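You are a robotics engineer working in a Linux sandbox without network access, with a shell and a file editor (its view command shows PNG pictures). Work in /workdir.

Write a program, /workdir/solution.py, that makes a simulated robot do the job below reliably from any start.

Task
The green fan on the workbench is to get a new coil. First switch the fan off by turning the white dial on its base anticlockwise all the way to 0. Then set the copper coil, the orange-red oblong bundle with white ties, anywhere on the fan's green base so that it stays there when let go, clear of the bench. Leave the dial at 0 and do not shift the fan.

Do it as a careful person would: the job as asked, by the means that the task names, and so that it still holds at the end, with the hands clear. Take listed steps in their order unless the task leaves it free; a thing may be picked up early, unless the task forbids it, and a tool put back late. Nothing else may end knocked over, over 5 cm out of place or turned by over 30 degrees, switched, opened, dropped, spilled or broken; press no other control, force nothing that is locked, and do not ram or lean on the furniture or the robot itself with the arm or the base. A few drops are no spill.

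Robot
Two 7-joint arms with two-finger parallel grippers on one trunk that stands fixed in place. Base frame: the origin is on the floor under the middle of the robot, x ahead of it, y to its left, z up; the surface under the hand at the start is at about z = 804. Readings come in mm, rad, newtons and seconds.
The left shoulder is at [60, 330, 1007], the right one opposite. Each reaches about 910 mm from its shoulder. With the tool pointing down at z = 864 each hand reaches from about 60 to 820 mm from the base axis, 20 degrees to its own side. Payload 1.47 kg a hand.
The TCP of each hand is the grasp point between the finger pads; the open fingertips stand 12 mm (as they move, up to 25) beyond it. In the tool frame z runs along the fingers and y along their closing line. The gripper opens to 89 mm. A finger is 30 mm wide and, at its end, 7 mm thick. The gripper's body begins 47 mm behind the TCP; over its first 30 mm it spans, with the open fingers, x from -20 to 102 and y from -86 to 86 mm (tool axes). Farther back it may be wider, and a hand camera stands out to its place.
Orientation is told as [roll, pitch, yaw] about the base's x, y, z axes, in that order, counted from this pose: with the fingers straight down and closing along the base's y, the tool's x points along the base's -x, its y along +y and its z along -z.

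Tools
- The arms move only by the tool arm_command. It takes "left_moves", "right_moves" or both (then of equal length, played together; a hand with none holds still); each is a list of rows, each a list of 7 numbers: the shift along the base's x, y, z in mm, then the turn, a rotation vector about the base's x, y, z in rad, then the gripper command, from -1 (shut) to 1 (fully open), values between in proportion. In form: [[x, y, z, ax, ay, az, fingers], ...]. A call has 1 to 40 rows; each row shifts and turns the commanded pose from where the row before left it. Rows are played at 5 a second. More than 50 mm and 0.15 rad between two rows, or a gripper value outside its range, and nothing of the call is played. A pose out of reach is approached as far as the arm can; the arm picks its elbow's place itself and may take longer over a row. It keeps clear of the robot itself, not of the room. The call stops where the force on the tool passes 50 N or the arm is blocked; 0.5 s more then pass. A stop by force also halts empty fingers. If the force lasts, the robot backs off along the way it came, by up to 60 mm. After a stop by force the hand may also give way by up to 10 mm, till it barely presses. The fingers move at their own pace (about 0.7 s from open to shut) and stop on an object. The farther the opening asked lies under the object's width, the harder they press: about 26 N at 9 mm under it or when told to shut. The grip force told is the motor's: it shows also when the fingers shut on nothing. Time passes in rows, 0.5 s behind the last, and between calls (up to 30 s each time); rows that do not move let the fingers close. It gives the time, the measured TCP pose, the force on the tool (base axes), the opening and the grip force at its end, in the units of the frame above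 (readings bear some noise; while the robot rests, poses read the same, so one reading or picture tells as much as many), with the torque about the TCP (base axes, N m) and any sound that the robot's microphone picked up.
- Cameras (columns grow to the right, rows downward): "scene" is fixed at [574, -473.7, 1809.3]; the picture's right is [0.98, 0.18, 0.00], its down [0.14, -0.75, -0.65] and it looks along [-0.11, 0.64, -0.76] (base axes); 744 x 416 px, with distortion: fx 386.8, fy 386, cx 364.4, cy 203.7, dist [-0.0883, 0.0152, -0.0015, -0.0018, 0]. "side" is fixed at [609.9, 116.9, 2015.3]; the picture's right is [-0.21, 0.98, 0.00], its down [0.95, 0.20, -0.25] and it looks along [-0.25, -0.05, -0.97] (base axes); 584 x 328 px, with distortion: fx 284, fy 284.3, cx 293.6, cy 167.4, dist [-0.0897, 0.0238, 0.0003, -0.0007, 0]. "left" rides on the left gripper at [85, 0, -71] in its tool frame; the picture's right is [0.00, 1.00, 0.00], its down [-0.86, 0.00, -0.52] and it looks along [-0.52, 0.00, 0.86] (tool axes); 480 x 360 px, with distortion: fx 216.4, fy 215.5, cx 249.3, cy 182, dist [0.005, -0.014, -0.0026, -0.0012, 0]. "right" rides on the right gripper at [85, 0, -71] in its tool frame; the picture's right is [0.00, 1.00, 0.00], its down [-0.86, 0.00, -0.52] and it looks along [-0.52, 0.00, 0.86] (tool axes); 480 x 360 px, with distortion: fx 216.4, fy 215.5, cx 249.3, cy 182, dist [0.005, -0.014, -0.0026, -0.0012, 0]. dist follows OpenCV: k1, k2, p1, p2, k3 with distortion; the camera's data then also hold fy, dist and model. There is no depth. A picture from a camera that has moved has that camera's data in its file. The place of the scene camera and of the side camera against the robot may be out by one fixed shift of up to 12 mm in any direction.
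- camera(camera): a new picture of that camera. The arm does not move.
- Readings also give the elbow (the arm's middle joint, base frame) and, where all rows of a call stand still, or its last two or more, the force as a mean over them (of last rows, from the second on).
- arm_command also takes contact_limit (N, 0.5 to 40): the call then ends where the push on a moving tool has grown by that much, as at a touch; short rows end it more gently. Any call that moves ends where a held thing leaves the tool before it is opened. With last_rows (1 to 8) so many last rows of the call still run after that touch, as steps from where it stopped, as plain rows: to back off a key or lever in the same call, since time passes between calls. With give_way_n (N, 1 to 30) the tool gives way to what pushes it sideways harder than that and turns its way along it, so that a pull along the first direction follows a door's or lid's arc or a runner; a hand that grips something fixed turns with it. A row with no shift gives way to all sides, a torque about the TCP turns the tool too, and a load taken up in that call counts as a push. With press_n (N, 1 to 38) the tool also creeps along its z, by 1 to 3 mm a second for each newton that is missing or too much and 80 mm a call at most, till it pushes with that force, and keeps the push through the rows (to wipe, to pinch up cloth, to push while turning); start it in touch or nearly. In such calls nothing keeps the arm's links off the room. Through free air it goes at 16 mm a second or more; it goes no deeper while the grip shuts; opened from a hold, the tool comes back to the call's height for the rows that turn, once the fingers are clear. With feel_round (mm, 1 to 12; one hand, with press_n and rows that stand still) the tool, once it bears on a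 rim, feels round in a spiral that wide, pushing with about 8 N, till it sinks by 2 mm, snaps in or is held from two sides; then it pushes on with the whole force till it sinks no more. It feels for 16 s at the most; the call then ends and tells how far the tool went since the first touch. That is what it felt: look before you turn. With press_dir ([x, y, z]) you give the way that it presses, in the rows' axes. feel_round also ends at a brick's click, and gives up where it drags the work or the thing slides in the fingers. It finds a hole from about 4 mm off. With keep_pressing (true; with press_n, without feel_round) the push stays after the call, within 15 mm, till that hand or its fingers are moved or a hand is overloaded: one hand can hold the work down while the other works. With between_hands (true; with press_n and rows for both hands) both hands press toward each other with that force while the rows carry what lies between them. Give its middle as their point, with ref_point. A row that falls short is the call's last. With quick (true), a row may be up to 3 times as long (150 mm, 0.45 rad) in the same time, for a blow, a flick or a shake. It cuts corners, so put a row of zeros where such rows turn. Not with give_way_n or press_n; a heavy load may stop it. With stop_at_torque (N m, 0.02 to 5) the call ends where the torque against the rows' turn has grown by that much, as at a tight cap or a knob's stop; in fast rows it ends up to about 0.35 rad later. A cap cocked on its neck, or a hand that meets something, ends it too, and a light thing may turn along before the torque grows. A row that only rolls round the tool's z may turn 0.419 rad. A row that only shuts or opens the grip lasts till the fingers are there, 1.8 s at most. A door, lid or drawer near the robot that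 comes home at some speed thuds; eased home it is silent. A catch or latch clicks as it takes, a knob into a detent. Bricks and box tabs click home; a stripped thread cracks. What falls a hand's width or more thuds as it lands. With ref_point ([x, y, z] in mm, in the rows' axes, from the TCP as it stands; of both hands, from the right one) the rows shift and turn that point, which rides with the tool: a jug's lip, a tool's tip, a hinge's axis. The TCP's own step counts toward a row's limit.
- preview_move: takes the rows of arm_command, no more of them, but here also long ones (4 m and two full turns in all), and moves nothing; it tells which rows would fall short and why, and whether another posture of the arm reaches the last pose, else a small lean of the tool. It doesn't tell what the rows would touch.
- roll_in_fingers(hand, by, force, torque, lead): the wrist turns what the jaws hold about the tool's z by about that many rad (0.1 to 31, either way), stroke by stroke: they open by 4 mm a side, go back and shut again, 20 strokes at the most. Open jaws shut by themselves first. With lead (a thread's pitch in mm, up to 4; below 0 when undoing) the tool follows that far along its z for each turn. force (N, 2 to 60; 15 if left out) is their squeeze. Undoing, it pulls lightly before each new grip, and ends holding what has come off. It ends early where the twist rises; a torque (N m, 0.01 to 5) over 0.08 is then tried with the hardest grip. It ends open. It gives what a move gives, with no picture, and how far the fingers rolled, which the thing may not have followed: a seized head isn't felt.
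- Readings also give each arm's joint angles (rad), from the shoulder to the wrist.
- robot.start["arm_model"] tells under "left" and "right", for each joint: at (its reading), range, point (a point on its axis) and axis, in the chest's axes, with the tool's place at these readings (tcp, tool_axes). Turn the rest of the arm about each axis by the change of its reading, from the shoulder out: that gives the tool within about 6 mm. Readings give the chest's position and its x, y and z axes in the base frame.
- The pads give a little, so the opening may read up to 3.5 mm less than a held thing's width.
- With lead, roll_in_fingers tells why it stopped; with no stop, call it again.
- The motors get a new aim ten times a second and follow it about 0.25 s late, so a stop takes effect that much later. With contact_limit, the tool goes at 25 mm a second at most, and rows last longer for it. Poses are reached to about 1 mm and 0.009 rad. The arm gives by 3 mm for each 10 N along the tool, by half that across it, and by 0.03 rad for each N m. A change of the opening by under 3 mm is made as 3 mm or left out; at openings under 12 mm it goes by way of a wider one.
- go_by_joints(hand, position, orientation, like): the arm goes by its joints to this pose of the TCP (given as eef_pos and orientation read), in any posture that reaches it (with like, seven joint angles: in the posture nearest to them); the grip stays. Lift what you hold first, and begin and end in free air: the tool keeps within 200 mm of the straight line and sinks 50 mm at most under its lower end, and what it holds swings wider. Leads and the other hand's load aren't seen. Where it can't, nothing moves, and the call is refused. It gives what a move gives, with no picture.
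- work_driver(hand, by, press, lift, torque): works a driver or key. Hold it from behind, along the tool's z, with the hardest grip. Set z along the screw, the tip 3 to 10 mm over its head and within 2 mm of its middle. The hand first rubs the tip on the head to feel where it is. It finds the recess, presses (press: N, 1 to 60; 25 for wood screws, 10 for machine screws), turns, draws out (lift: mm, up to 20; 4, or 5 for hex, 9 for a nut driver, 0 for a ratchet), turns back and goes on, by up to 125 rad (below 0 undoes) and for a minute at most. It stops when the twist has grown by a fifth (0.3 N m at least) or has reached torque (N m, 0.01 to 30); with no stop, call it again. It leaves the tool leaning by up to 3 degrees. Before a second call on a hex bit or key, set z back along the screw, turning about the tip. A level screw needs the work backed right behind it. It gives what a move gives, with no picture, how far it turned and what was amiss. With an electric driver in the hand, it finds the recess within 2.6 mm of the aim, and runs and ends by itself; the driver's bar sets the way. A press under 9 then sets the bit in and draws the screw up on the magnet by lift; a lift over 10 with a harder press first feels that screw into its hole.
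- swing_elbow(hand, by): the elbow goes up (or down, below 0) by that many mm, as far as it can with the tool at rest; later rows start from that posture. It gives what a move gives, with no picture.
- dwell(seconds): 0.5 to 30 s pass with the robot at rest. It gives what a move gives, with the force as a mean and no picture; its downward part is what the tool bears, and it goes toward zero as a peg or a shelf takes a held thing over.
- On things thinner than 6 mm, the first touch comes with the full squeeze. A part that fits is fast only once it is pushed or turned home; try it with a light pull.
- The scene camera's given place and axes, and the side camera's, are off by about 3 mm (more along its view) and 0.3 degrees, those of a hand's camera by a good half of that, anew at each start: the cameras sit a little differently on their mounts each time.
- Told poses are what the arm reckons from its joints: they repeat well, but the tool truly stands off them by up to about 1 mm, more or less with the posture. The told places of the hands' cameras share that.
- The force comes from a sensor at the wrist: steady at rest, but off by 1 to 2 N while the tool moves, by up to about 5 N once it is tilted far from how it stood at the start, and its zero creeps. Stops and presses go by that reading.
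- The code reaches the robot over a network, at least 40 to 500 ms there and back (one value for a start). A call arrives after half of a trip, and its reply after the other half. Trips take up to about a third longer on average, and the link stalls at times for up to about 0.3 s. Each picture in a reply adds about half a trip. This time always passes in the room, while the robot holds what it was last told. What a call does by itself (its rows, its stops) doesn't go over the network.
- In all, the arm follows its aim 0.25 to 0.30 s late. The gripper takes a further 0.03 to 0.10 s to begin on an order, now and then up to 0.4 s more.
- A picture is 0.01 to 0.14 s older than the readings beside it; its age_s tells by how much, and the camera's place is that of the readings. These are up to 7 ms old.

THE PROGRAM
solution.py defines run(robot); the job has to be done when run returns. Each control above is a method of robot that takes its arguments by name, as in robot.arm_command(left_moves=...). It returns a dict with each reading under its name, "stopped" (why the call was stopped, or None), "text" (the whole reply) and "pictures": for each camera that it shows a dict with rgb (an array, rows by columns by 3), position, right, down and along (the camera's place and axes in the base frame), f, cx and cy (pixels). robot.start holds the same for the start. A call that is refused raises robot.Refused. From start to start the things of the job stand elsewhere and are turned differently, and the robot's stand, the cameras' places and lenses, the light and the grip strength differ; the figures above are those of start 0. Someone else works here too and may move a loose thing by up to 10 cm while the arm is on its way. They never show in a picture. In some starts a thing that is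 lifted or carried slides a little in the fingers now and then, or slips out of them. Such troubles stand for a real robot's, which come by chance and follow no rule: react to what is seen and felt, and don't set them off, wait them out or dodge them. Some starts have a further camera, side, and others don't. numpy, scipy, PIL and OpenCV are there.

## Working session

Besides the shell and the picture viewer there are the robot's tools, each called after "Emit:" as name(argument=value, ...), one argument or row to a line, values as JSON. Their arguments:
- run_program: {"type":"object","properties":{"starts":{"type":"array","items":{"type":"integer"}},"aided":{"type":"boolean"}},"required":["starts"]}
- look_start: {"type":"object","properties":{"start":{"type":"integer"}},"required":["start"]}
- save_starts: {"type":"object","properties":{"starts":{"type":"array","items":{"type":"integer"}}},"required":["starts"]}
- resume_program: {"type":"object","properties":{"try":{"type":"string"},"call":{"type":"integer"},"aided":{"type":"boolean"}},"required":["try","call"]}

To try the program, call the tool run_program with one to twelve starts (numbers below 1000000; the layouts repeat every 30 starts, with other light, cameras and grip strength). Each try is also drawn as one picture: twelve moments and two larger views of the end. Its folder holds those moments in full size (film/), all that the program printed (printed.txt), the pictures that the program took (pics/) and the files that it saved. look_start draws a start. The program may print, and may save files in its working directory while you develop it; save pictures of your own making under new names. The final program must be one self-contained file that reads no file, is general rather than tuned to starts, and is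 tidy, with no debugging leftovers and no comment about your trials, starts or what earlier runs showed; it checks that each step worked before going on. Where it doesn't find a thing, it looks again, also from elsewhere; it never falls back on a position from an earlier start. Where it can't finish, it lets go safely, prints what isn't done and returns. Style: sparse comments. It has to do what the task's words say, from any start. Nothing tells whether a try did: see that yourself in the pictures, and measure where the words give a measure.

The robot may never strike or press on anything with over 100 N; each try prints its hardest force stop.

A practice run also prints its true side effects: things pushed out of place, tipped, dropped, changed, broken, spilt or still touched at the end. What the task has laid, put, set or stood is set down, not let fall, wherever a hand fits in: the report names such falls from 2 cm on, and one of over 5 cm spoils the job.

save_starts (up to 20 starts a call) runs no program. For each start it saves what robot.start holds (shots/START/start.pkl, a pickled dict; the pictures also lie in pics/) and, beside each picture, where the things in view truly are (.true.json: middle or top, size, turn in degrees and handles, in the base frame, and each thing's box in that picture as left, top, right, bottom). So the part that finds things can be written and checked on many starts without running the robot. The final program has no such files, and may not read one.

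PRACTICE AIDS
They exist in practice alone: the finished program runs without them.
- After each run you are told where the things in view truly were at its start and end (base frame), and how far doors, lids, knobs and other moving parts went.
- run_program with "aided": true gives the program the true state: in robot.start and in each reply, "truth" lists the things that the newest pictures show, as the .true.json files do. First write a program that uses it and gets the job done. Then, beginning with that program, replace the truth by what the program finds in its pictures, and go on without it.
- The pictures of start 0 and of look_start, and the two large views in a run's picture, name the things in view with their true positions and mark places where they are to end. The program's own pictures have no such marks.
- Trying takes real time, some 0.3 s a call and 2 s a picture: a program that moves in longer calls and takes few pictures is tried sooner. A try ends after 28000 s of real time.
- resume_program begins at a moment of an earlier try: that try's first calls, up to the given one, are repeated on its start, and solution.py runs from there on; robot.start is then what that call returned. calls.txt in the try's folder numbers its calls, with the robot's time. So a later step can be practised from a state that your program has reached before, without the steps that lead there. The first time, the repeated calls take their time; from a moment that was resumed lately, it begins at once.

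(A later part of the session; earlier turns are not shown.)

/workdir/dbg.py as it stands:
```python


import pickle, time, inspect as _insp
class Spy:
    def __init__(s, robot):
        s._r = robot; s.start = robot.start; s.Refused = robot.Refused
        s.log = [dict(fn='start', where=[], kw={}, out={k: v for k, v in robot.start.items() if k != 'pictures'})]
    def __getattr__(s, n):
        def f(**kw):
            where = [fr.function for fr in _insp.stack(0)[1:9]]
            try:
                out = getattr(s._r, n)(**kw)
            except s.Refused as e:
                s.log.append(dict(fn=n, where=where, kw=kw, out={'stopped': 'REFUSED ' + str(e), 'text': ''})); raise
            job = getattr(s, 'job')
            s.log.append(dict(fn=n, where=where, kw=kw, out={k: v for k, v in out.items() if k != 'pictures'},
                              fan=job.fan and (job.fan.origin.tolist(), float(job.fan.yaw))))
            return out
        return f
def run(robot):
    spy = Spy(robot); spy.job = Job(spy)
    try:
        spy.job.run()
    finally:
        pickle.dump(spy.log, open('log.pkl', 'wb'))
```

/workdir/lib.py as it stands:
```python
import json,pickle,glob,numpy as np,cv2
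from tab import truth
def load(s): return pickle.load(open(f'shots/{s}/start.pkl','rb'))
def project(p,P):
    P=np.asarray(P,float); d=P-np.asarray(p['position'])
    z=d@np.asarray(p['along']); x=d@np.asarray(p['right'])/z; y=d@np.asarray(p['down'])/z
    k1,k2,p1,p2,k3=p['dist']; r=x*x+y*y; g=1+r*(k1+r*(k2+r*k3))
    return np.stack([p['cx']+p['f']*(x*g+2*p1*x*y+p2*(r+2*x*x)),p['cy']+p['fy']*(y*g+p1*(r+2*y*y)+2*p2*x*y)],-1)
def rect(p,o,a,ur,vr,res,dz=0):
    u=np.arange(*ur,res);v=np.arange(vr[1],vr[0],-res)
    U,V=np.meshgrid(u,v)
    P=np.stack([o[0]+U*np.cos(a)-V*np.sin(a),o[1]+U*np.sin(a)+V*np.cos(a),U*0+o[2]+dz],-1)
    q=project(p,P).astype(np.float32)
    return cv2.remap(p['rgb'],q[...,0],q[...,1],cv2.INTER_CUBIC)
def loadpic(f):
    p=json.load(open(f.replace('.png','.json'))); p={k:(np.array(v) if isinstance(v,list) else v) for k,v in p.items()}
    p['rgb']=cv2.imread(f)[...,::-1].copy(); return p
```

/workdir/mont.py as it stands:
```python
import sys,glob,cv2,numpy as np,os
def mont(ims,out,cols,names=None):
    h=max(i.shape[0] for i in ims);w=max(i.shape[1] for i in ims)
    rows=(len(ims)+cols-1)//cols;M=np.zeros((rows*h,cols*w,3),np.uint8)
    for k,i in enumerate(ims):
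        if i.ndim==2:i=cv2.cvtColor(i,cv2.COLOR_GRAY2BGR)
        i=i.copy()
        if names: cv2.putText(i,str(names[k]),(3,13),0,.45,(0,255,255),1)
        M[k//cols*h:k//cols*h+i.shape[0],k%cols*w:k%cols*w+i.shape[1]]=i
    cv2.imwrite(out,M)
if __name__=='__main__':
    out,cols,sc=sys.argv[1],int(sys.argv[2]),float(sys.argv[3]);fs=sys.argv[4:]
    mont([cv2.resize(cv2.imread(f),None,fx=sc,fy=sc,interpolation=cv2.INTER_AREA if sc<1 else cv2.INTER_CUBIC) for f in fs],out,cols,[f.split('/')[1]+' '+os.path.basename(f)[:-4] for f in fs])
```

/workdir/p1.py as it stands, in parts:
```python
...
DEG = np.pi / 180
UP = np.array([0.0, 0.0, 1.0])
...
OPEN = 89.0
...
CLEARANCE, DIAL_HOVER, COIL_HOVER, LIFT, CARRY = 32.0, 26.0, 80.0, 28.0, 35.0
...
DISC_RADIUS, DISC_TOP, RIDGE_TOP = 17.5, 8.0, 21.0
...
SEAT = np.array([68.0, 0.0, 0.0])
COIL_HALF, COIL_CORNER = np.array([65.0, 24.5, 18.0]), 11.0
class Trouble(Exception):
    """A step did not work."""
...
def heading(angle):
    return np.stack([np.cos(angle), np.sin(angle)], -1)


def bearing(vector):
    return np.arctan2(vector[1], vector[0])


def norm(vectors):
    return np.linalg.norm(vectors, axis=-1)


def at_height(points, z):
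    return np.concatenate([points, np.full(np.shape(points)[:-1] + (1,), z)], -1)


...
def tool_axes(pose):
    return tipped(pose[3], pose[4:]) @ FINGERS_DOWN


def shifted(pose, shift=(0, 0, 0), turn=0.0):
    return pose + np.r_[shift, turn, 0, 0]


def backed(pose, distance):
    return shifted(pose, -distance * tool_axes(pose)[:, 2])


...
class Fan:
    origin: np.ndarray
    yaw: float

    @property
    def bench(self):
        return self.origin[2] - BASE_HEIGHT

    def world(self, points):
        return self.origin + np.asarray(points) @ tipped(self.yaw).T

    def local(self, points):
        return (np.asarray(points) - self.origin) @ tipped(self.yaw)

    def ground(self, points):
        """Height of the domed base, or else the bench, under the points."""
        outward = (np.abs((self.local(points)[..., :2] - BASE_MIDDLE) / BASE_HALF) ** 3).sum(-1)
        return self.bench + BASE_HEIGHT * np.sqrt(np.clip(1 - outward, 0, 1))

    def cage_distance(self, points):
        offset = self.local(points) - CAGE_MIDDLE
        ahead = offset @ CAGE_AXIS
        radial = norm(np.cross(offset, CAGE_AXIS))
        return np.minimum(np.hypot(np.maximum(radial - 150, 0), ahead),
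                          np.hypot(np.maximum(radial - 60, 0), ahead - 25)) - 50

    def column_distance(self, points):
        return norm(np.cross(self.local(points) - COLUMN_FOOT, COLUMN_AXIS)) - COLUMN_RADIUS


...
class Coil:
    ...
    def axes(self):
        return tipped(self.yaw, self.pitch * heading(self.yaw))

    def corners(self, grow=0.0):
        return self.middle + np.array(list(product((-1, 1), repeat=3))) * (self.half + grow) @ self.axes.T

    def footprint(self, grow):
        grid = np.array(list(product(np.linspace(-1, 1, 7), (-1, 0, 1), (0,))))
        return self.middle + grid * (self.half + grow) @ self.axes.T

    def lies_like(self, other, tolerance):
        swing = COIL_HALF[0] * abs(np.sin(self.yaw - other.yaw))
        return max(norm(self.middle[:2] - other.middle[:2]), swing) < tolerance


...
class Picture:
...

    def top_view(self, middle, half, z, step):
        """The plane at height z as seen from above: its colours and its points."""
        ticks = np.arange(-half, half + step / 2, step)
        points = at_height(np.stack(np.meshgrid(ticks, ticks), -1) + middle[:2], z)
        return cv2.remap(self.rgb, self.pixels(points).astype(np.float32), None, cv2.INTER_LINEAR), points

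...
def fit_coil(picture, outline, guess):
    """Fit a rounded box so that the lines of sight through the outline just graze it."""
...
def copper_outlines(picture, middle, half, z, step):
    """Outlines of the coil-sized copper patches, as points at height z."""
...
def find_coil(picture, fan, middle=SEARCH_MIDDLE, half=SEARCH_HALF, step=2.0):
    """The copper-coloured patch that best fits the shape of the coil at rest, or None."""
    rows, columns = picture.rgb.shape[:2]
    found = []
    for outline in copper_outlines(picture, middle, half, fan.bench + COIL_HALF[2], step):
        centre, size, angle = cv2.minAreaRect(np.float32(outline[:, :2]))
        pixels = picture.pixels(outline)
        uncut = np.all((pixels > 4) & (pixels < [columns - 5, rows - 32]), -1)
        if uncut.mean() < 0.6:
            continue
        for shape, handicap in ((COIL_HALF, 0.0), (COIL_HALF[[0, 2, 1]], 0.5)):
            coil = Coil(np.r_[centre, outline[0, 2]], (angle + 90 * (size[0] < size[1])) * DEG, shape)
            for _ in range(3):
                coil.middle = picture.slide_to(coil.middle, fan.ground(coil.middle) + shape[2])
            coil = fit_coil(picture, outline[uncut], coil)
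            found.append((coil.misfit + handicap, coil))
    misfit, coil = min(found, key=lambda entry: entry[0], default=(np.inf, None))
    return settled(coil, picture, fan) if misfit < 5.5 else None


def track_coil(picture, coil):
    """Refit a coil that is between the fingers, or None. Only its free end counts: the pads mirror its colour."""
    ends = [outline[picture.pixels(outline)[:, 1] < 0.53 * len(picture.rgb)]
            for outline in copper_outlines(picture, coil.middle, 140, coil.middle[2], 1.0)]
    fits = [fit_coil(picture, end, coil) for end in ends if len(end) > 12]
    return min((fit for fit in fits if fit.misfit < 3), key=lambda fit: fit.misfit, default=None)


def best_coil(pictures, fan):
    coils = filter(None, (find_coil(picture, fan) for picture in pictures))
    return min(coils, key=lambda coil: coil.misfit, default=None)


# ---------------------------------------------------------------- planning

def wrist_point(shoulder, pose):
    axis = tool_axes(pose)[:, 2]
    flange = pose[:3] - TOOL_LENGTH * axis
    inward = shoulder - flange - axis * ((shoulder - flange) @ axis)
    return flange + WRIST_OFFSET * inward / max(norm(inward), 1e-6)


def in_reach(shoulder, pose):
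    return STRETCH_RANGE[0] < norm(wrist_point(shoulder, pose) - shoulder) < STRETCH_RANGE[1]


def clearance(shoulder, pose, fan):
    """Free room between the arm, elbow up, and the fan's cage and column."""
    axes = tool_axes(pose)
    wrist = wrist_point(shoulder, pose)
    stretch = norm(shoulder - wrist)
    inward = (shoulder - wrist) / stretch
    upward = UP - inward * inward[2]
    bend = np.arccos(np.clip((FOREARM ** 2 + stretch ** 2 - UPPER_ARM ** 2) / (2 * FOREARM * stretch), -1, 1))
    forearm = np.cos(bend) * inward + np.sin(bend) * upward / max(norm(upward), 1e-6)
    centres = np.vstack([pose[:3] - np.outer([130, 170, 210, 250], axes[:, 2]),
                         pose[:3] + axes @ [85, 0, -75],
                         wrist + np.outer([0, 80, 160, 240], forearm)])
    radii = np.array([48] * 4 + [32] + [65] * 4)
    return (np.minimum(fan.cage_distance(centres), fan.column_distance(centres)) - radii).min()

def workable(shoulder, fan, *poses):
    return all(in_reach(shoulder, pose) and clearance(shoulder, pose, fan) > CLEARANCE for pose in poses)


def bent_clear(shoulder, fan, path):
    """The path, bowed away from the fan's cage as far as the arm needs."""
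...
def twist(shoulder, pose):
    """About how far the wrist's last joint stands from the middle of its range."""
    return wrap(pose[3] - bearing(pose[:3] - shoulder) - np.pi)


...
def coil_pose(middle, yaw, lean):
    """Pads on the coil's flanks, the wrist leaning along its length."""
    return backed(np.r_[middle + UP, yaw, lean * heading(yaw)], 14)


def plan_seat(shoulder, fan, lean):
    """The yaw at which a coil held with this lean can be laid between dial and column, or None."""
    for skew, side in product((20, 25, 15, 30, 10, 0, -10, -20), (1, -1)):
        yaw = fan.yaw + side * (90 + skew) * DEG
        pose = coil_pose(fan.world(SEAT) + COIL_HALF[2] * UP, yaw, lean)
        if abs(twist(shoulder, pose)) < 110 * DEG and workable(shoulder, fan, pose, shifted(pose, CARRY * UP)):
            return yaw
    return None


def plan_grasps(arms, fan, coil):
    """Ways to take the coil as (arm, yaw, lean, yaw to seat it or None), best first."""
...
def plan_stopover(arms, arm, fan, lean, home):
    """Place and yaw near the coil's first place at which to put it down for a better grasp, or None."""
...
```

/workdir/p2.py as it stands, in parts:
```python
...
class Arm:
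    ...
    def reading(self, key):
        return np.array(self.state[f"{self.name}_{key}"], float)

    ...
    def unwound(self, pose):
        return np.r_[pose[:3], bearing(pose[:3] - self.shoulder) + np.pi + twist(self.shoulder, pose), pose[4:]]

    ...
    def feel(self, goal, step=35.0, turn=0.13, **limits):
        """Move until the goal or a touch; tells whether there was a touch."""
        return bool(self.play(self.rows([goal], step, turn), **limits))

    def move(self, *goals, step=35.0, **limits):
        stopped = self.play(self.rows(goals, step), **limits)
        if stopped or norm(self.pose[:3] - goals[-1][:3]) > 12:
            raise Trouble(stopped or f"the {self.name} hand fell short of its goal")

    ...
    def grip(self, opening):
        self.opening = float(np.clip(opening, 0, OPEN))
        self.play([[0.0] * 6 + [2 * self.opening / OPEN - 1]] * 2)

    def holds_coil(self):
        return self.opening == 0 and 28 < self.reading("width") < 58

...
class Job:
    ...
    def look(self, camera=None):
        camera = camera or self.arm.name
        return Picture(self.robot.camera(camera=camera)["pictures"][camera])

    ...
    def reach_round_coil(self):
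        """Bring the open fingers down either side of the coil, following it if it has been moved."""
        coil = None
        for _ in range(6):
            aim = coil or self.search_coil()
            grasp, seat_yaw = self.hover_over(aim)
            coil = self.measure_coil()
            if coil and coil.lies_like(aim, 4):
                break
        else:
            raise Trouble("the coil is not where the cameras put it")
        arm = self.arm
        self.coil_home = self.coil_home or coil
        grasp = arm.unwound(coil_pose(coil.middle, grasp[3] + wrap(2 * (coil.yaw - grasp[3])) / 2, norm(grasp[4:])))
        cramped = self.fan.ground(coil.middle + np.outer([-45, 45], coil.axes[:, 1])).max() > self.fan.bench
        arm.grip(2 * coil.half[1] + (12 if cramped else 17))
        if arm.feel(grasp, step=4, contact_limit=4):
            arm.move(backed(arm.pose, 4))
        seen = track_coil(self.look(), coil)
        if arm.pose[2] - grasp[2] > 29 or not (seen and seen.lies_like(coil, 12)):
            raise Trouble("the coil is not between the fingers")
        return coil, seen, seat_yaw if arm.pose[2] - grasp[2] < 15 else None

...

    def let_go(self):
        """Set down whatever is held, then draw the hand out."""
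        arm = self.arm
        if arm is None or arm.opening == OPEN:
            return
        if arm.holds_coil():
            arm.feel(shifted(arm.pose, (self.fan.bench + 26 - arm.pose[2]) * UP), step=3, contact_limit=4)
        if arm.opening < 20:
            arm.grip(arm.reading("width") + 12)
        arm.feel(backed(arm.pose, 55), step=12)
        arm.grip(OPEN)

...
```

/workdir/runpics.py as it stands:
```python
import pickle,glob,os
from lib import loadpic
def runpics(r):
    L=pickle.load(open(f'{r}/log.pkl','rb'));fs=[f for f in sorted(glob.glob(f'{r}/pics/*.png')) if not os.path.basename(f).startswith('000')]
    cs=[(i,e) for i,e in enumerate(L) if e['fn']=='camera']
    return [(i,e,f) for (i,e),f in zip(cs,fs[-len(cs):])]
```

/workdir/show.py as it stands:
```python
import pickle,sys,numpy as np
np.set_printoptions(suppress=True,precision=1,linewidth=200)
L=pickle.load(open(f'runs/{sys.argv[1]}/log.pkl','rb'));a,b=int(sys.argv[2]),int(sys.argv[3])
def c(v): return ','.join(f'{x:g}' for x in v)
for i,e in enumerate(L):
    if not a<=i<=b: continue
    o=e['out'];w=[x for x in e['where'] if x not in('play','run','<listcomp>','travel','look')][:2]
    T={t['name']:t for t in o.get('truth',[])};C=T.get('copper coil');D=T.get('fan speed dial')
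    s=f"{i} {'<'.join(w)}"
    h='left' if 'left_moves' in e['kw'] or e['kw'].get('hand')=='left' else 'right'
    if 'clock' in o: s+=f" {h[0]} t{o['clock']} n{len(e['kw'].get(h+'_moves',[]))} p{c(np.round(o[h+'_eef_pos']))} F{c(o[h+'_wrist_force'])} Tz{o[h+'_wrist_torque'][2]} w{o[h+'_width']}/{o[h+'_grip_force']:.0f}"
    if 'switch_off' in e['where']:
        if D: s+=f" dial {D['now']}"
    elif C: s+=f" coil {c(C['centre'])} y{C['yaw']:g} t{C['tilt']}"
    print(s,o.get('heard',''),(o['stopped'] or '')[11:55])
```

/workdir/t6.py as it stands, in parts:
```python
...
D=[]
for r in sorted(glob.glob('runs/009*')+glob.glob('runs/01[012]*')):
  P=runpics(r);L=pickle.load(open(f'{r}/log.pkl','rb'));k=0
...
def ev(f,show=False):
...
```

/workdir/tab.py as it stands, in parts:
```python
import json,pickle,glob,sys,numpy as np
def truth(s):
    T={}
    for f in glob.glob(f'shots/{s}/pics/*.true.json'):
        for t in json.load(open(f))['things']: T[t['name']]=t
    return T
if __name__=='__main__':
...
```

```bash
cd /workdir && python3 - <<'E'
s=open('p1.py').read()
def rep(a,b):
    global s
    assert s.count(a)==1,a
    s=s.replace(a,b)
rep('''def shifted(pose''','''def lean_along(pose):
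    return pose[4:] @ heading(pose[3])


def shifted(pose''')
rep('''    def cage_distance(''','''    def skyline(self, points):
        """Height of the highest thing under the points, the dial included."""
        over_dial = norm(self.local(points)[:, :2]).min() < 2 * DISC_RADIUS
        return self.origin[2] + RIDGE_TOP if over_dial else self.ground(points).max()

    def cage_distance(''')
rep('''    def corners(self, grow=0.0):
        return self.middle + np.array(list(product((-1, 1), repeat=3))) * (self.half + grow) @ self.axes.T
''','''    @property
    def bottom(self):
        return self.middle[2] - np.abs(self.axes[2]) @ self.half

    def facing(self, yaw):
        """The same coil, told from the end that lies toward this yaw."""
        flips = round((yaw - self.yaw) / np.pi)
        return replace(self, yaw=self.yaw + flips * np.pi, pitch=self.pitch * (-1) ** flips)

    def carried(self, start, end):
        """The coil after riding with the tool from one pose to another."""
        return replace(self, middle=end[:3] + tool_axes(end) @ tool_axes(start).T @ (self.middle - start[:3]),
                       yaw=self.yaw + end[3] - start[3], pitch=self.pitch + lean_along(end) - lean_along(start))
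''')
rep('''    def top_view(''','''    def shows(self, points):
        """Which points lie inside the picture, above the strip that the gripper's body hides."""
        rows, columns = self.rgb.shape[:2]
        pixels = self.pixels(points)
        return np.all((pixels > 4) & (pixels < [columns - 5, rows - 32]), -1)

    def top_view(''')
rep('''    rows, columns = picture.rgb.shape[:2]
    found = []''','''    found = []''')
rep('''        pixels = picture.pixels(outline)
        uncut = np.all((pixels > 4) & (pixels < [columns - 5, rows - 32]), -1)
''','''        uncut = picture.shows(outline)
''')
a=s.index('def track_coil(');b=s.index('def best_coil(')
s=s[:a]+s[b:]
rep('''# ---------------------------------------------------------------- planning
''','''def track_coil(picture, coil):
    """Refit a coil that is expected about here, or None."""
    outlines = (line[picture.shows(line)] for line in copper_outlines(picture, coil.middle, 140, coil.middle[2], 1.0))
    fits = [fit_coil(picture, outline, coil) for outline in outlines if len(outline) > 20]
    return min((fit for fit in fits if fit.misfit < 4), key=lambda fit: fit.misfit, default=None)


@dataclass
class Hold:
    """How the coil sits in the fingers: where it is and where the hand's camera sees it, at one tool pose."""
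    pose: np.ndarray
    coil: Coil
    seen: Coil

    def update(self, picture, pose):
        """Take in a new picture; tells how far the coil has sunk in the fingers, or None if it is not seen."""
        seen = track_coil(picture, self.seen.carried(self.pose, pose))
        if seen is None:
            return None
        seen = seen.carried(pose, self.pose)
        slide, swing = seen.middle - self.seen.middle, seen.pitch - self.seen.pitch
        self.coil = replace(self.coil, middle=self.coil.middle + slide, pitch=self.coil.pitch + swing)
        self.seen = seen
        return -slide[2]

    def skimming(self, pose, fan):
        """The pose at the height that carries the coil just clear of what is under it."""
        coil = self.coil.carried(self.pose, pose)
        return shifted(pose, (fan.skyline(coil.footprint(25)) + CARRY - coil.bottom) * UP)

    def laying(self, place, yaw, share):
        """The pose that lays the coil on the place, the wrist undoing this share of its pitch."""
        pose = np.r_[place, yaw, (lean_along(self.pose) - share * self.coil.pitch) * heading(yaw)]
        coil = self.coil.carried(self.pose, pose)
        along = (place - coil.middle)[:2] @ heading(yaw)
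        return shifted(pose, at_height(along * heading(yaw), place[2] - coil.bottom))


# ---------------------------------------------------------------- planning
''')
open('p1.py','w').write(s)

s=open('p2.py').read()
a=s.index('        grasp = arm.unwound(coil_pose(coil.middle, grasp[3] + wrap');b=s.index('    def let_go(')
s=s[:a]+'''        coil = coil.facing(grasp[3])
        grasp = coil_pose(coil.middle, coil.yaw, lean_along(grasp))
        cramped = self.fan.ground(coil.middle + np.outer([-45, 45], coil.axes[:, 1])).max() > self.fan.bench
        arm.grip(2 * coil.half[1] + (12 if cramped else 17))
        if arm.feel(grasp, step=4, contact_limit=4):
            arm.move(backed(arm.pose, 4))
        seen = track_coil(self.look(), coil)
        if arm.pose[2] - grasp[2] > 29 or not (seen and seen.lies_like(coil, 12)):
            raise Trouble("the coil is not between the fingers")
        return Hold(arm.pose, coil, seen), seat_yaw if arm.pose[2] - grasp[2] < 15 else None

    def check_hold(self):
        if not self.arm.holds_coil():
            raise Trouble("the coil is not in the fingers")

    def lift_coil(self, hold):
        """Grip and lift the coil, and check by weight and by sight that it came along."""
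        arm = self.arm
        unloaded = arm.reading("wrist_force")[2]
        arm.grip(0)
        self.check_hold()
        arm.move(shifted(arm.pose, LIFT * UP), step=10)
        self.check_hold()
        sag = hold.update(self.look(), arm.pose)
        if sag is None or sag > 12 or unloaded - arm.reading("wrist_force")[2] < 0.8:
            raise Trouble("the coil slid in the fingers")

    def carry_coil(self, hold, place, yaw):
        """Carry the coil low, looking how it hangs before the last stretch and again at the end."""
        arm = self.arm
        start, end = arm.pose, arm.unwound(hold.laying(place, yaw, 0))
        count = int(max(norm(end[:2] - start[:2]) / 16, abs(end[3] - start[3]) / 0.07)) + 2
        path = np.array([hold.skimming(pose, self.fan) for pose in np.linspace(start, end, count)])
        path = bent_clear(arm.shoulder, self.fan, path)
        last = norm(path[:, :2] - end[:2]) < 170
        for stretch in filter(len, (path[~last], path[last])):
            arm.move(*(hold.skimming(pose, self.fan) for pose in stretch), step=22)
            self.check_hold()
            hold.update(self.look(), arm.pose)

    def lay_coil(self, hold, place, yaw):
        """Level the coil as far as the arm can, lower it until it bears and let go."""
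        arm = self.arm
        for share in (1, 0.6, 0.3, 0):
            laid = arm.unwound(hold.laying(place, yaw, share))
            above = shifted(laid, CARRY * UP)
            if lean_along(laid) < 52 * DEG and workable(arm.shoulder, self.fan, laid, above):
                break
        arm.move(above, step=12)
        touched = arm.feel(shifted(laid, -14 * UP), step=2.5, contact_limit=4)
        self.check_hold()
        if not touched:
            raise Trouble("the coil found no support")
        arm.grip(arm.reading("width") + 13)
        arm.move(backed(arm.pose, 60 / np.cos(lean_along(laid))), step=12)
        arm.grip(OPEN)

    def seat_coil(self):
        self.coil_laid = self.coil_seated = False
        hold, seat_yaw = self.reach_round_coil()
        target = self.fan.world(SEAT), seat_yaw
        if seat_yaw is None:
            target = plan_stopover(self.arms, self.arm, self.fan, lean_along(hold.pose), self.coil_home)
            if target is None:
                raise Trouble("no grasp lets the coil be laid on the base")
        self.lift_coil(hold)
        self.carry_coil(hold, *target)
        self.lay_coil(hold, *target)
        self.coil_laid = seat_yaw is not None

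'''+s[b:]
open('p2.py','w').write(s)
E
grep -n "corners" p1.py p2.py; cat > t2.py <<'E'
from p1 import *
from lib import load,truth
import os,collections
from types import SimpleNamespace as NS
from multiprocessing import Pool
def one(s):
    d=load(s);T=truth(s);rng=np.random.default_rng(s);out=[]
    fan=Fan(np.array(T['fan speed dial']['pivot'])-[0,0,2],(T['floor fan']['yaw']-62.1)*DEG)
    arms=[NS(side=k,shoulder=np.array(d['chest position'])+d['arm_model'][n]['point'][0]) for n,k in(('left',1),('right',-1))]
    for k in range(2):
        c=Coil(np.array(T['copper coil']['centre'])+k*at_height(100*heading(rng.uniform(0,7)),0),(T['copper coil']['yaw']+90)*DEG,COIL_HALF)
        g=plan_grasps(arms,fan,c)
        if not g: out.append((s,k,'none'));continue
        arm,yaw,lean,sy=g[0]
        if sy is None: out.append((s,k,'stop',plan_stopover(arms,arm,fan,lean,c) is not None));continue
        un=lambda p:np.r_[p[:3], bearing(p[:3] - arm.shoulder) + np.pi + twist(arm.shoulder, p), p[4:]]
        p=un(coil_pose(c.middle,yaw,lean));c=c.facing(p[3]);h=Hold(p,c,c);e=un(h.laying(fan.world(SEAT),sy,0))
        path=np.array([h.skimming(q,fan) for q in np.linspace(p,e,25)]);b=bent_clear(arm.shoulder,fan,path)
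        b2=[h.skimming(q,fan) for q in b]
        out.append((s,k,'ok',arm.side,round(lean/DEG),round(abs(sy-fan.yaw)/DEG-90),round(abs(b-path).max()),round(min(clearance(arm.shoulder,q,fan) for q in b2)),round(min(clearance(arm.shoulder,shifted(q,28*UP),fan) for q in b2)),round(max(norm(wrist_point(arm.shoulder,shifted(q,28*UP))-arm.shoulder) for q in b2))))
    return out
R=sum(Pool().map(one,sorted(map(int,os.listdir('shots')))),[])
print([r for r in R if r[2]!='ok'])
R=[r for r in R if r[2]=='ok']
for k,n in((3,'side'),(4,'lean'),(5,'skew'),(6,'bow')): print(n,dict(collections.Counter(r[k] for r in R)))
for k in(7,8,9): print(np.percentile([r[k] for r in R],[0,5,25,50,95,100]))
E
nproc; time python3 t2.py
```

```text
2
[]
side {1: 196, -1: 4}
lean {30: 192, 35: 1, 40: 6, 45: 1}
skew {20: 198, 30: 2}
bow {0: 170, 34: 3, 33: 4, 50: 1, 17: 3, 15: 3, 19: 4, 36: 6, 37: 1, 57: 1, 54: 2, 18: 1, 31: 1}
[26. 28. 33. 37. 37. 66.]
[ 7. 13. 17. 20. 20. 43.]
[328.   403.9  455.75 500.   613.   643.  ]
real	0m6.656s
user	0m12.523s
sys	0m0.119s
```

```bash
cd /workdir && sed -i 's/product((20, 25, 15, 30, 10, 0, -10, -20), (1, -1))/product((20, 25, 15, 30), (1, -1))/' p1.py && cat p1.py p2.py dbg.py > solution.py
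```

```text
(no output)
```

Emit:
run_program(
  starts=[29,23,20,7],
  aided=true,
)

```text
start 29: the program ran to its end; ended at 103 s after 59 calls; force stops 0; side effects: none; picture: runs/015_start29/film.png
truly, at the start (base frame, mm): fan speed dial middle [612.0, 81.0, 868.0], turned to 80.0 degrees (shut 0.0, open 120.0); copper coil middle [347.0, -117.0, 819.0], turned 59.0 degrees; floor fan middle [673.0, 114.0, 1001.0], turned 94.0 degrees
truly, at the end (base frame, mm): fan speed dial middle [612.0, 81.0, 868.0], turned to 0.0 degrees (shut 0.0, open 120.0); copper coil middle [669.0, 118.0, 877.0], turned 52.0 degrees; floor fan middle [673.0, 114.0, 1001.0], turned 94.0 degrees
truly, parts that move: fan speed dial turns from 0 (shut) to 120 (open) degrees: 80 at the start, -0 to 80 on the way, 0 at the end; left bench drawer slides from 0 (shut) to 320 (open) mm: 0 at the start, 0 to 0 on the way, 0 at the end; fan rotor turns from 0 (shut) to 360 (open) degrees: 94298.8 at the start, 94298.8 to 273825 on the way, 273825 at the end; fan head turns from 0 (shut) to -24 (open) degrees: -0.2 at the start, -0.2 to -0.2 on the way, -0.2 at the end; middle bench drawer slides from 0 (shut) to 320 (open) mm: 0 at the start, 0 to 0 on the way, 0 at the end
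The dial is at 0.
The coil lies on the fan's base.

start 23: the program ran to its end; ended at 109 s after 58 calls; force stops 0; side effects: none; picture: runs/015_start23/film.png
truly, at the start (base frame, mm): fan speed dial middle [418.0, 139.0, 876.0], turned to 80.0 degrees (shut 0.0, open 120.0); copper coil middle [364.0, -141.0, 827.0], turned 167.0 degrees; floor fan middle [482.0, 167.0, 1009.0], turned 89.0 degrees; fan rotor middle [582.0, 155.0, 1344.0], turned to 45308.4 degrees (shut 0.0, open 360.0); fan head middle [629.0, 210.0, 1312.0], turned to -0.2 degrees (shut 0.0, open -24.0)
truly, at the end (base frame, mm): fan speed dial middle [418.0, 139.0, 876.0], turned to 0.0 degrees (shut 0.0, open 120.0); copper coil middle [477.0, 172.0, 885.0], turned -134.0 degrees; floor fan middle [482.0, 167.0, 1009.0], turned 89.0 degrees; fan rotor middle [582.0, 155.0, 1344.0], turned to 293222.1 degrees (shut 0.0, open 360.0); fan head middle [629.0, 210.0, 1312.0], turned to -0.2 degrees (shut 0.0, open -24.0)
truly, parts that move: fan speed dial turns from 0 (shut) to 120 (open) degrees: 80 at the start, -0 to 80 on the way, 0 at the end; fan rotor turns from 0 (shut) to 360 (open) degrees: 45308.4 at the start, 45308.4 to 293222 on the way, 293222 at the end; fan head turns from 0 (shut) to -24 (open) degrees: -0.2 at the start, -0.2 to -0.2 on the way, -0.2 at the end; left bench drawer slides from 0 (shut) to 320 (open) mm: 0 at the start, 0 to 0 on the way, 0 at the end
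The dial is at 0.
The coil lies on the fan's base.

start 20: the program ran to its end; ended at 131 s after 85 calls; force stops 0; side effects: none; picture: runs/015_start20/film.png
truly, at the start (base frame, mm): fan speed dial middle [520.0, 72.0, 874.0], turned to 80.0 degrees (shut 0.0, open 120.0); copper coil middle [486.0, -205.0, 825.0], turned -172.0 degrees; floor fan middle [587.0, 90.0, 1007.0], turned 80.0 degrees; fan rotor middle [685.0, 64.0, 1343.0], turned to 45188.0 degrees (shut 0.0, open 360.0); fan head middle [739.0, 112.0, 1310.0], turned to -0.2 degrees (shut 0.0, open -24.0)
truly, at the end (base frame, mm): fan speed dial middle [520.0, 72.0, 874.0], turned to 0.0 degrees (shut 0.0, open 120.0); copper coil middle [584.0, 95.0, 883.0], turned -142.0 degrees; floor fan middle [587.0, 90.0, 1007.0], turned 80.0 degrees
truly, parts that move: fan speed dial turns from 0 (shut) to 120 (open) degrees: 80 at the start, -0 to 80 on the way, 0 at the end; fan rotor turns from 0 (shut) to 360 (open) degrees: 45188 at the start, 45188 to 270673 on the way, 270673 at the end; fan head turns from 0 (shut) to -24 (open) degrees: -0.2 at the start, -0.2 to -0.2 on the way, -0.2 at the end; left bench drawer slides from 0 (shut) to 320 (open) mm: 0 at the start, 0 to 0 on the way, 0 at the end
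Setback: stopped in row 10 (left hand): the held thing left the tool; the commanded pose is now the measured one
The dial is at 0.
The coil lies on the fan's base.

start 7: the program ran to its end; ended at 127 s after 78 calls; force stops 0; side effects: none; picture: runs/015_start7/film.png
truly, at the start (base frame, mm): fan speed dial middle [659.0, 28.0, 861.0], turned to 80.0 degrees (shut 0.0, open 120.0); copper coil middle [359.0, -105.0, 813.0], turned 169.0 degrees; floor fan middle [720.0, 60.0, 994.0], turned 92.0 degrees
truly, at the end (base frame, mm): fan speed dial middle [659.0, 28.0, 861.0], turned to 0.0 degrees (shut 0.0, open 120.0); copper coil middle [717.0, 63.0, 871.0], turned -130.0 degrees; floor fan middle [720.0, 60.0, 994.0], turned 92.0 degrees
truly, parts that move: fan speed dial turns from 0 (shut) to 120 (open) degrees: 80 at the start, 0 to 80 on the way, 0 at the end; left bench drawer slides from 0 (shut) to 320 (open) mm: 0 at the start, 0 to 0 on the way, 0 at the end; fan rotor turns from 0 (shut) to 360 (open) degrees: 94298.8 at the start, 94298.8 to 278684 on the way, 278684 at the end; fan head turns from 0 (shut) to -24 (open) degrees: -0.2 at the start, -0.2 to -0.2 on the way, -0.2 at the end; middle bench drawer slides from 0 (shut) to 320 (open) mm: 0 at the start, 0 to 0 on the way, 0 at the end
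Setback: the coil slid in the fingers
The dial is at 0.
The coil lies on the fan's base.
```

```bash
cd /workdir && python3 audit.py '015*'; for s in 29 23 7; do python3 show.py 015_start$s 30 200 | grep -E "^[0-9]+ (move|feel)<(lift|carry|lay)" | cut -c1-140; done
```

```text
015_start20 n86 t131 Fmax 3.3@67 |l Tz-0.07 err[0.9 0.9 0.2] d-0.0 STOP@42 |l Fz-2.9 rel[ 0.  0. -1.] tilt0>0 at[66.9  1.  16.8]
     ['stopped in row 10 (left hand): the held thing left ']
015_start23 n59 t109 Fmax 3.0@40 |l Tz-0.05 err[0.9 0.1 0.3] d-0.0 |l Fz-1.5 rel[ 0.  0. -1.] tilt1>0 at[66.7  3.5 17.7]
015_start29 n60 t103 Fmax 4.4@45 |l Tz-0.05 err[ 0.8  1.  -0.2] d-0.0 |l Fz-3.8 rel[ 0.  0. -2.] tilt2>0 at[66.7  0.9 18.2]
015_start7 n79 t127 Fmax 3.3@60 |l Tz-0.03 err[-0.3 -0.4 -0.2] d-0.0 |l Fz-2.3 rel[0. 0. 0.] tilt0>0 at[68.2  1.4 18.2]
     ['the coil slid in the fingers']
41 move<lift_coil l t70.3 n3 p344,-109,859 F-0.5,0.5,-4 Tz-0.01 w48.0/28 coil 349,-113,846 y59 t0  
43 move<carry_coil l t74.7 n16 p523,21,925 F-0.9,0.4,-4.1 Tz0.02 w48.0/28 coil 529,16,907 y55 t1  
45 move<carry_coil l t78.3 n12 p664,123,959 F-0.8,0.3,-4.3 Tz0.03 w48.0/28 coil 670,118,942 y52 t1  
47 move<lay_coil l t79.8 n2 p662,124,939 F-0.7,0.2,-4 Tz0.03 w48.0/28 coil 668,119,919 y52 t2  
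48 feel<lay_coil l t84.2 n20 p663,124,900 F-0.7,0.6,-3.8 Tz0.01 w48.0/27 coil 669,118,879 y52 t2  row 18 (left hand): the force on the tool 
50 move<lay_coil l t87.6 n6 p635,145,959 F-0.6,0.8,-1.3 Tz0.0 w60.4/0 coil 669,118,877 y52 t0  
40 move<lift_coil l t74.4 n3 p407,-61,867 F-0.5,-0.1,-3 Tz0.04 w48.1/28 coil 405,-69,855 y167 t0  
42 move<carry_coil l t77.5 n8 p399,11,937 F-0.6,-0.4,-2.7 Tz0.04 w48.1/28 coil 400,5,924 y-171 t5  
44 move<carry_coil l t81.3 n11 p472,177,963 F-0.4,-0.2,-2.7 Tz0.05 w48.1/28 coil 478,172,951 y-133 t0  
46 move<lay_coil l t83.2 n2 p472,177,940 F-0.6,-0.1,-2.3 Tz0.05 w48.1/28 coil 477,172,928 y-134 t1  
47 feel<lay_coil l t88.1 n20 p472,176,899 F-1.2,-0.1,-1.5 Tz0.04 w48.1/28 coil 477,172,886 y-134 t1  row 20 (left hand): the force on the to
49 move<lay_coil l t92.0 n7 p437,210,959 F-0.6,-0.2,0.3 Tz0.05 w61.6/0 coil 477,172,885 y-134 t0  
37 move<lift_coil l t64.6 n3 p359,-98,854 F-0.5,0.3,0.2 Tz0.1 w48.0/28 coil 358,-105,813 y168 t0  
60 move<lift_coil l t93.3 n3 p358,-98,852 F0.3,0,-3.3 Tz0.01 w48.0/28 coil 357,-104,840 y168 t0  
62 move<carry_coil l t97.7 n16 p557,-6,913 F0,0.4,-2.9 Tz0.0 w48.0/28 coil 559,-10,894 y-157 t3  
64 move<carry_coil l t101.3 n12 p712,66,952 F-0.2,0.2,-3.2 Tz0.0 w48.0/28 coil 718,62,933 y-130 t1  
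66 move<lay_coil l t102.8 n2 p712,67,932 F-0.4,0.1,-2.8 Tz0.03 w48.0/27 coil 718,63,913 y-130 t1  
67 feel<lay_coil l t107.7 n20 p712,66,890 F0,0.3,-2.3 Tz0.04 w48.0/28 coil 717,63,871 y-130 t0  row 20 (left hand): the force on the tool ch
69 move<lay_coil l t111.1 n6 p686,89,949 F0,0.1,0.1 Tz0.01 w60.4/0 coil 717,63,871 y-130 t0  
```

```bash
cd /workdir && sed -i "s#glob.glob('runs/01\[012\]\*')#glob.glob('runs/01[0125]*')#" t6.py && cat > t7.py <<'E'
from t6 import *
E=ev(track_coil)
def pairs(E):
    d=[]
    for k in range(n0-1):
        a,b=D[k][0].split(),D[k+1][0].split()
        if a[0]==b[0] and int(b[1])-int(a[1])==3: d.append(E[k+1]-E[k])
    d=np.array(d);print('  pair',len(d),np.nanmean(d,0),np.nanstd(d,0),np.nanmin(d,0),np.nanmax(d,0))
pairs(E)
for lo,hi in((200,300),(200,270),(215,290)):
  def t2(picture,coil):
    outlines = []
    for line in copper_outlines(picture, coil.middle, 140, coil.middle[2], 1.0):
        r=picture.pixels(line)[:,1]
        outlines.append(line[picture.shows(line)&((r<lo)|(r>hi))])
    fits = [fit_coil(picture, outline, coil) for outline in outlines if len(outline) > 20]
    return min((fit for fit in fits if fit.misfit < 4), key=lambda fit: fit.misfit, default=None)
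  pairs(ev(t2))
E
python3 t7.py; python3 show.py 015_start20 40 52 | grep -v "search<" | cut -c1-150
```

```text
nan 0 mean [-0.5 -1.1  0.1 -2.1  0.7] sd [1.3 1.6 3.4 1.7 0.3] max [ 3.5  5.  11.9  4.7  2.4] tilt [ 3.6  5.4  2.5  2.8  2.5  1.3  0.7 -1.3 -5.9 -6.1]
  pair 47 [-0.1 -0.1 -1.8  1.5  0.3] [0.5 0.5 1.6 1.7 0.2] [-1.2 -1.4 -4.4 -4.4 -0.1] [1.1 1.  1.8 4.1 1. ]
nan 0 mean [-0.7 -1.1 -0.3 -2.2  0.5] sd [1.4 1.6 3.7 2.2 0.2] max [ 3.7  5.  12.1  7.9  1.8] tilt [ 1.9  1.7  0.1  0.7  0.5 -0.6 -1.4 -3.6 -6.9 -7.3]
  pair 47 [-0.1 -0.  -1.3  0.7  0.1] [0.6 0.5 1.2 1.4 0.1] [-1.5 -1.2 -5.  -1.8 -0.1] [1.2 1.2 1.4 5.  0.5]
nan 0 mean [-0.7 -1.2 -0.6 -2.   0.6] sd [1.4 1.6 3.5 1.8 0.3] max [ 3.8  5.1 11.6  5.2  2.7] tilt [ 4.5  3.9  1.6  1.7  1.2  0.3 -0.7 -2.7 -6.1 -6.5]
  pair 47 [-0.2 -0.1 -1.9  1.3  0.2] [0.6 0.5 1.6 1.9 0.2] [-1.4 -1.1 -5.5 -6.  -0.1] [1.2 1.  2.8 5.8 0.8]
nan 0 mean [-0.6 -1.1 -0.2 -2.3  0.6] sd [1.4 1.6 3.6 1.7 0.3] max [ 3.5  5.  11.5  5.8  2.3] tilt [ 2.3  2.  -0.1  0.6  0.1 -0.9 -1.4 -3.8 -7.6 -7.4]
  pair 47 [-0.1 -0.1 -1.4  0.9  0.1] [0.6 0.5 1.2 1.3 0.1] [-1.4 -1.3 -5.  -1.3 -0.2] [1.3 1.1 1.2 5.3 0.5]
40 move<lift_coil l t65.3 n3 p486,-198,866 F-0.5,-0.5,-3.2 Tz0.03 w47.9/28 coil 486,-205,852 y-172 t0  
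41 lift_coil<seat_coil coil 487,-205,852 y-172 t0  
42 move<carry_coil l t68.2 n12 p486,-97,926 F-0.2,-0.8,-0.3 Tz0.03 w0.0/22 coil 490,-129,825 y-156 t0  row 10 (left hand): the held thing left the 
43 grip<let_go l t69.6 n2 p487,-97,926 F-0.1,-0.8,-0.3 Tz0.02 w11.9/0 coil 490,-129,825 y-156 t0  
44 feel<let_go l t71.3 n5 p477,-72,974 F-0.4,-0.5,-0.1 Tz0.03 w11.9/0 coil 490,-129,825 y-156 t0  
45 grip<let_go l t73.2 n2 p478,-72,974 F-0.3,-0.7,-0.1 Tz0.03 w88.7/0 coil 490,-129,825 y-156 t0  
46 move<overlook_fan l t79.3 n27 p416,80,995 F-0.2,-0.1,0.1 Tz0.0 w88.7/0 coil 490,-129,825 y-156 t0  
47 measure_fan<inspect coil 490,-129,825 y-156 t0  
```

```bash
cd /workdir && sed -i 's/shifted(laid, -14 \* UP)/shifted(laid, -25 * UP)/' p2.py && cat > varB.py <<'E'

_carry = Job.carry_coil
STATE = {'n': 0}
def carry(self, hold, place, yaw):
    STATE['n'] += 1
    if STATE['n'] > 1:
        return _carry(self, hold, place, yaw)
    x = [t for t in self.robot.start['truth'] if t['name'] == 'fan speed dial'][0]['centre'][0]
    table = {621: 60, 607: 90, 518: 120, 480: 145, 530: 165, 542: 185, 458: 35, 584: 200}
    d = table[min(table, key=lambda k: abs(k - x))]
    start = self.arm.pose; end = self.arm.unwound(hold.laying(place, yaw, 0))
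    f = d / norm(place[:2] - hold.coil.middle[:2])
    _carry(self, hold, place + f * (hold.coil.middle - place), end[3] + f * (start[3] - end[3]))
    raise Trouble('TEST set down at %d' % d)
Job.carry_coil = carry
E
cat p1.py p2.py dbg.py varB.py > solution.py
```

```text
(no output)
```

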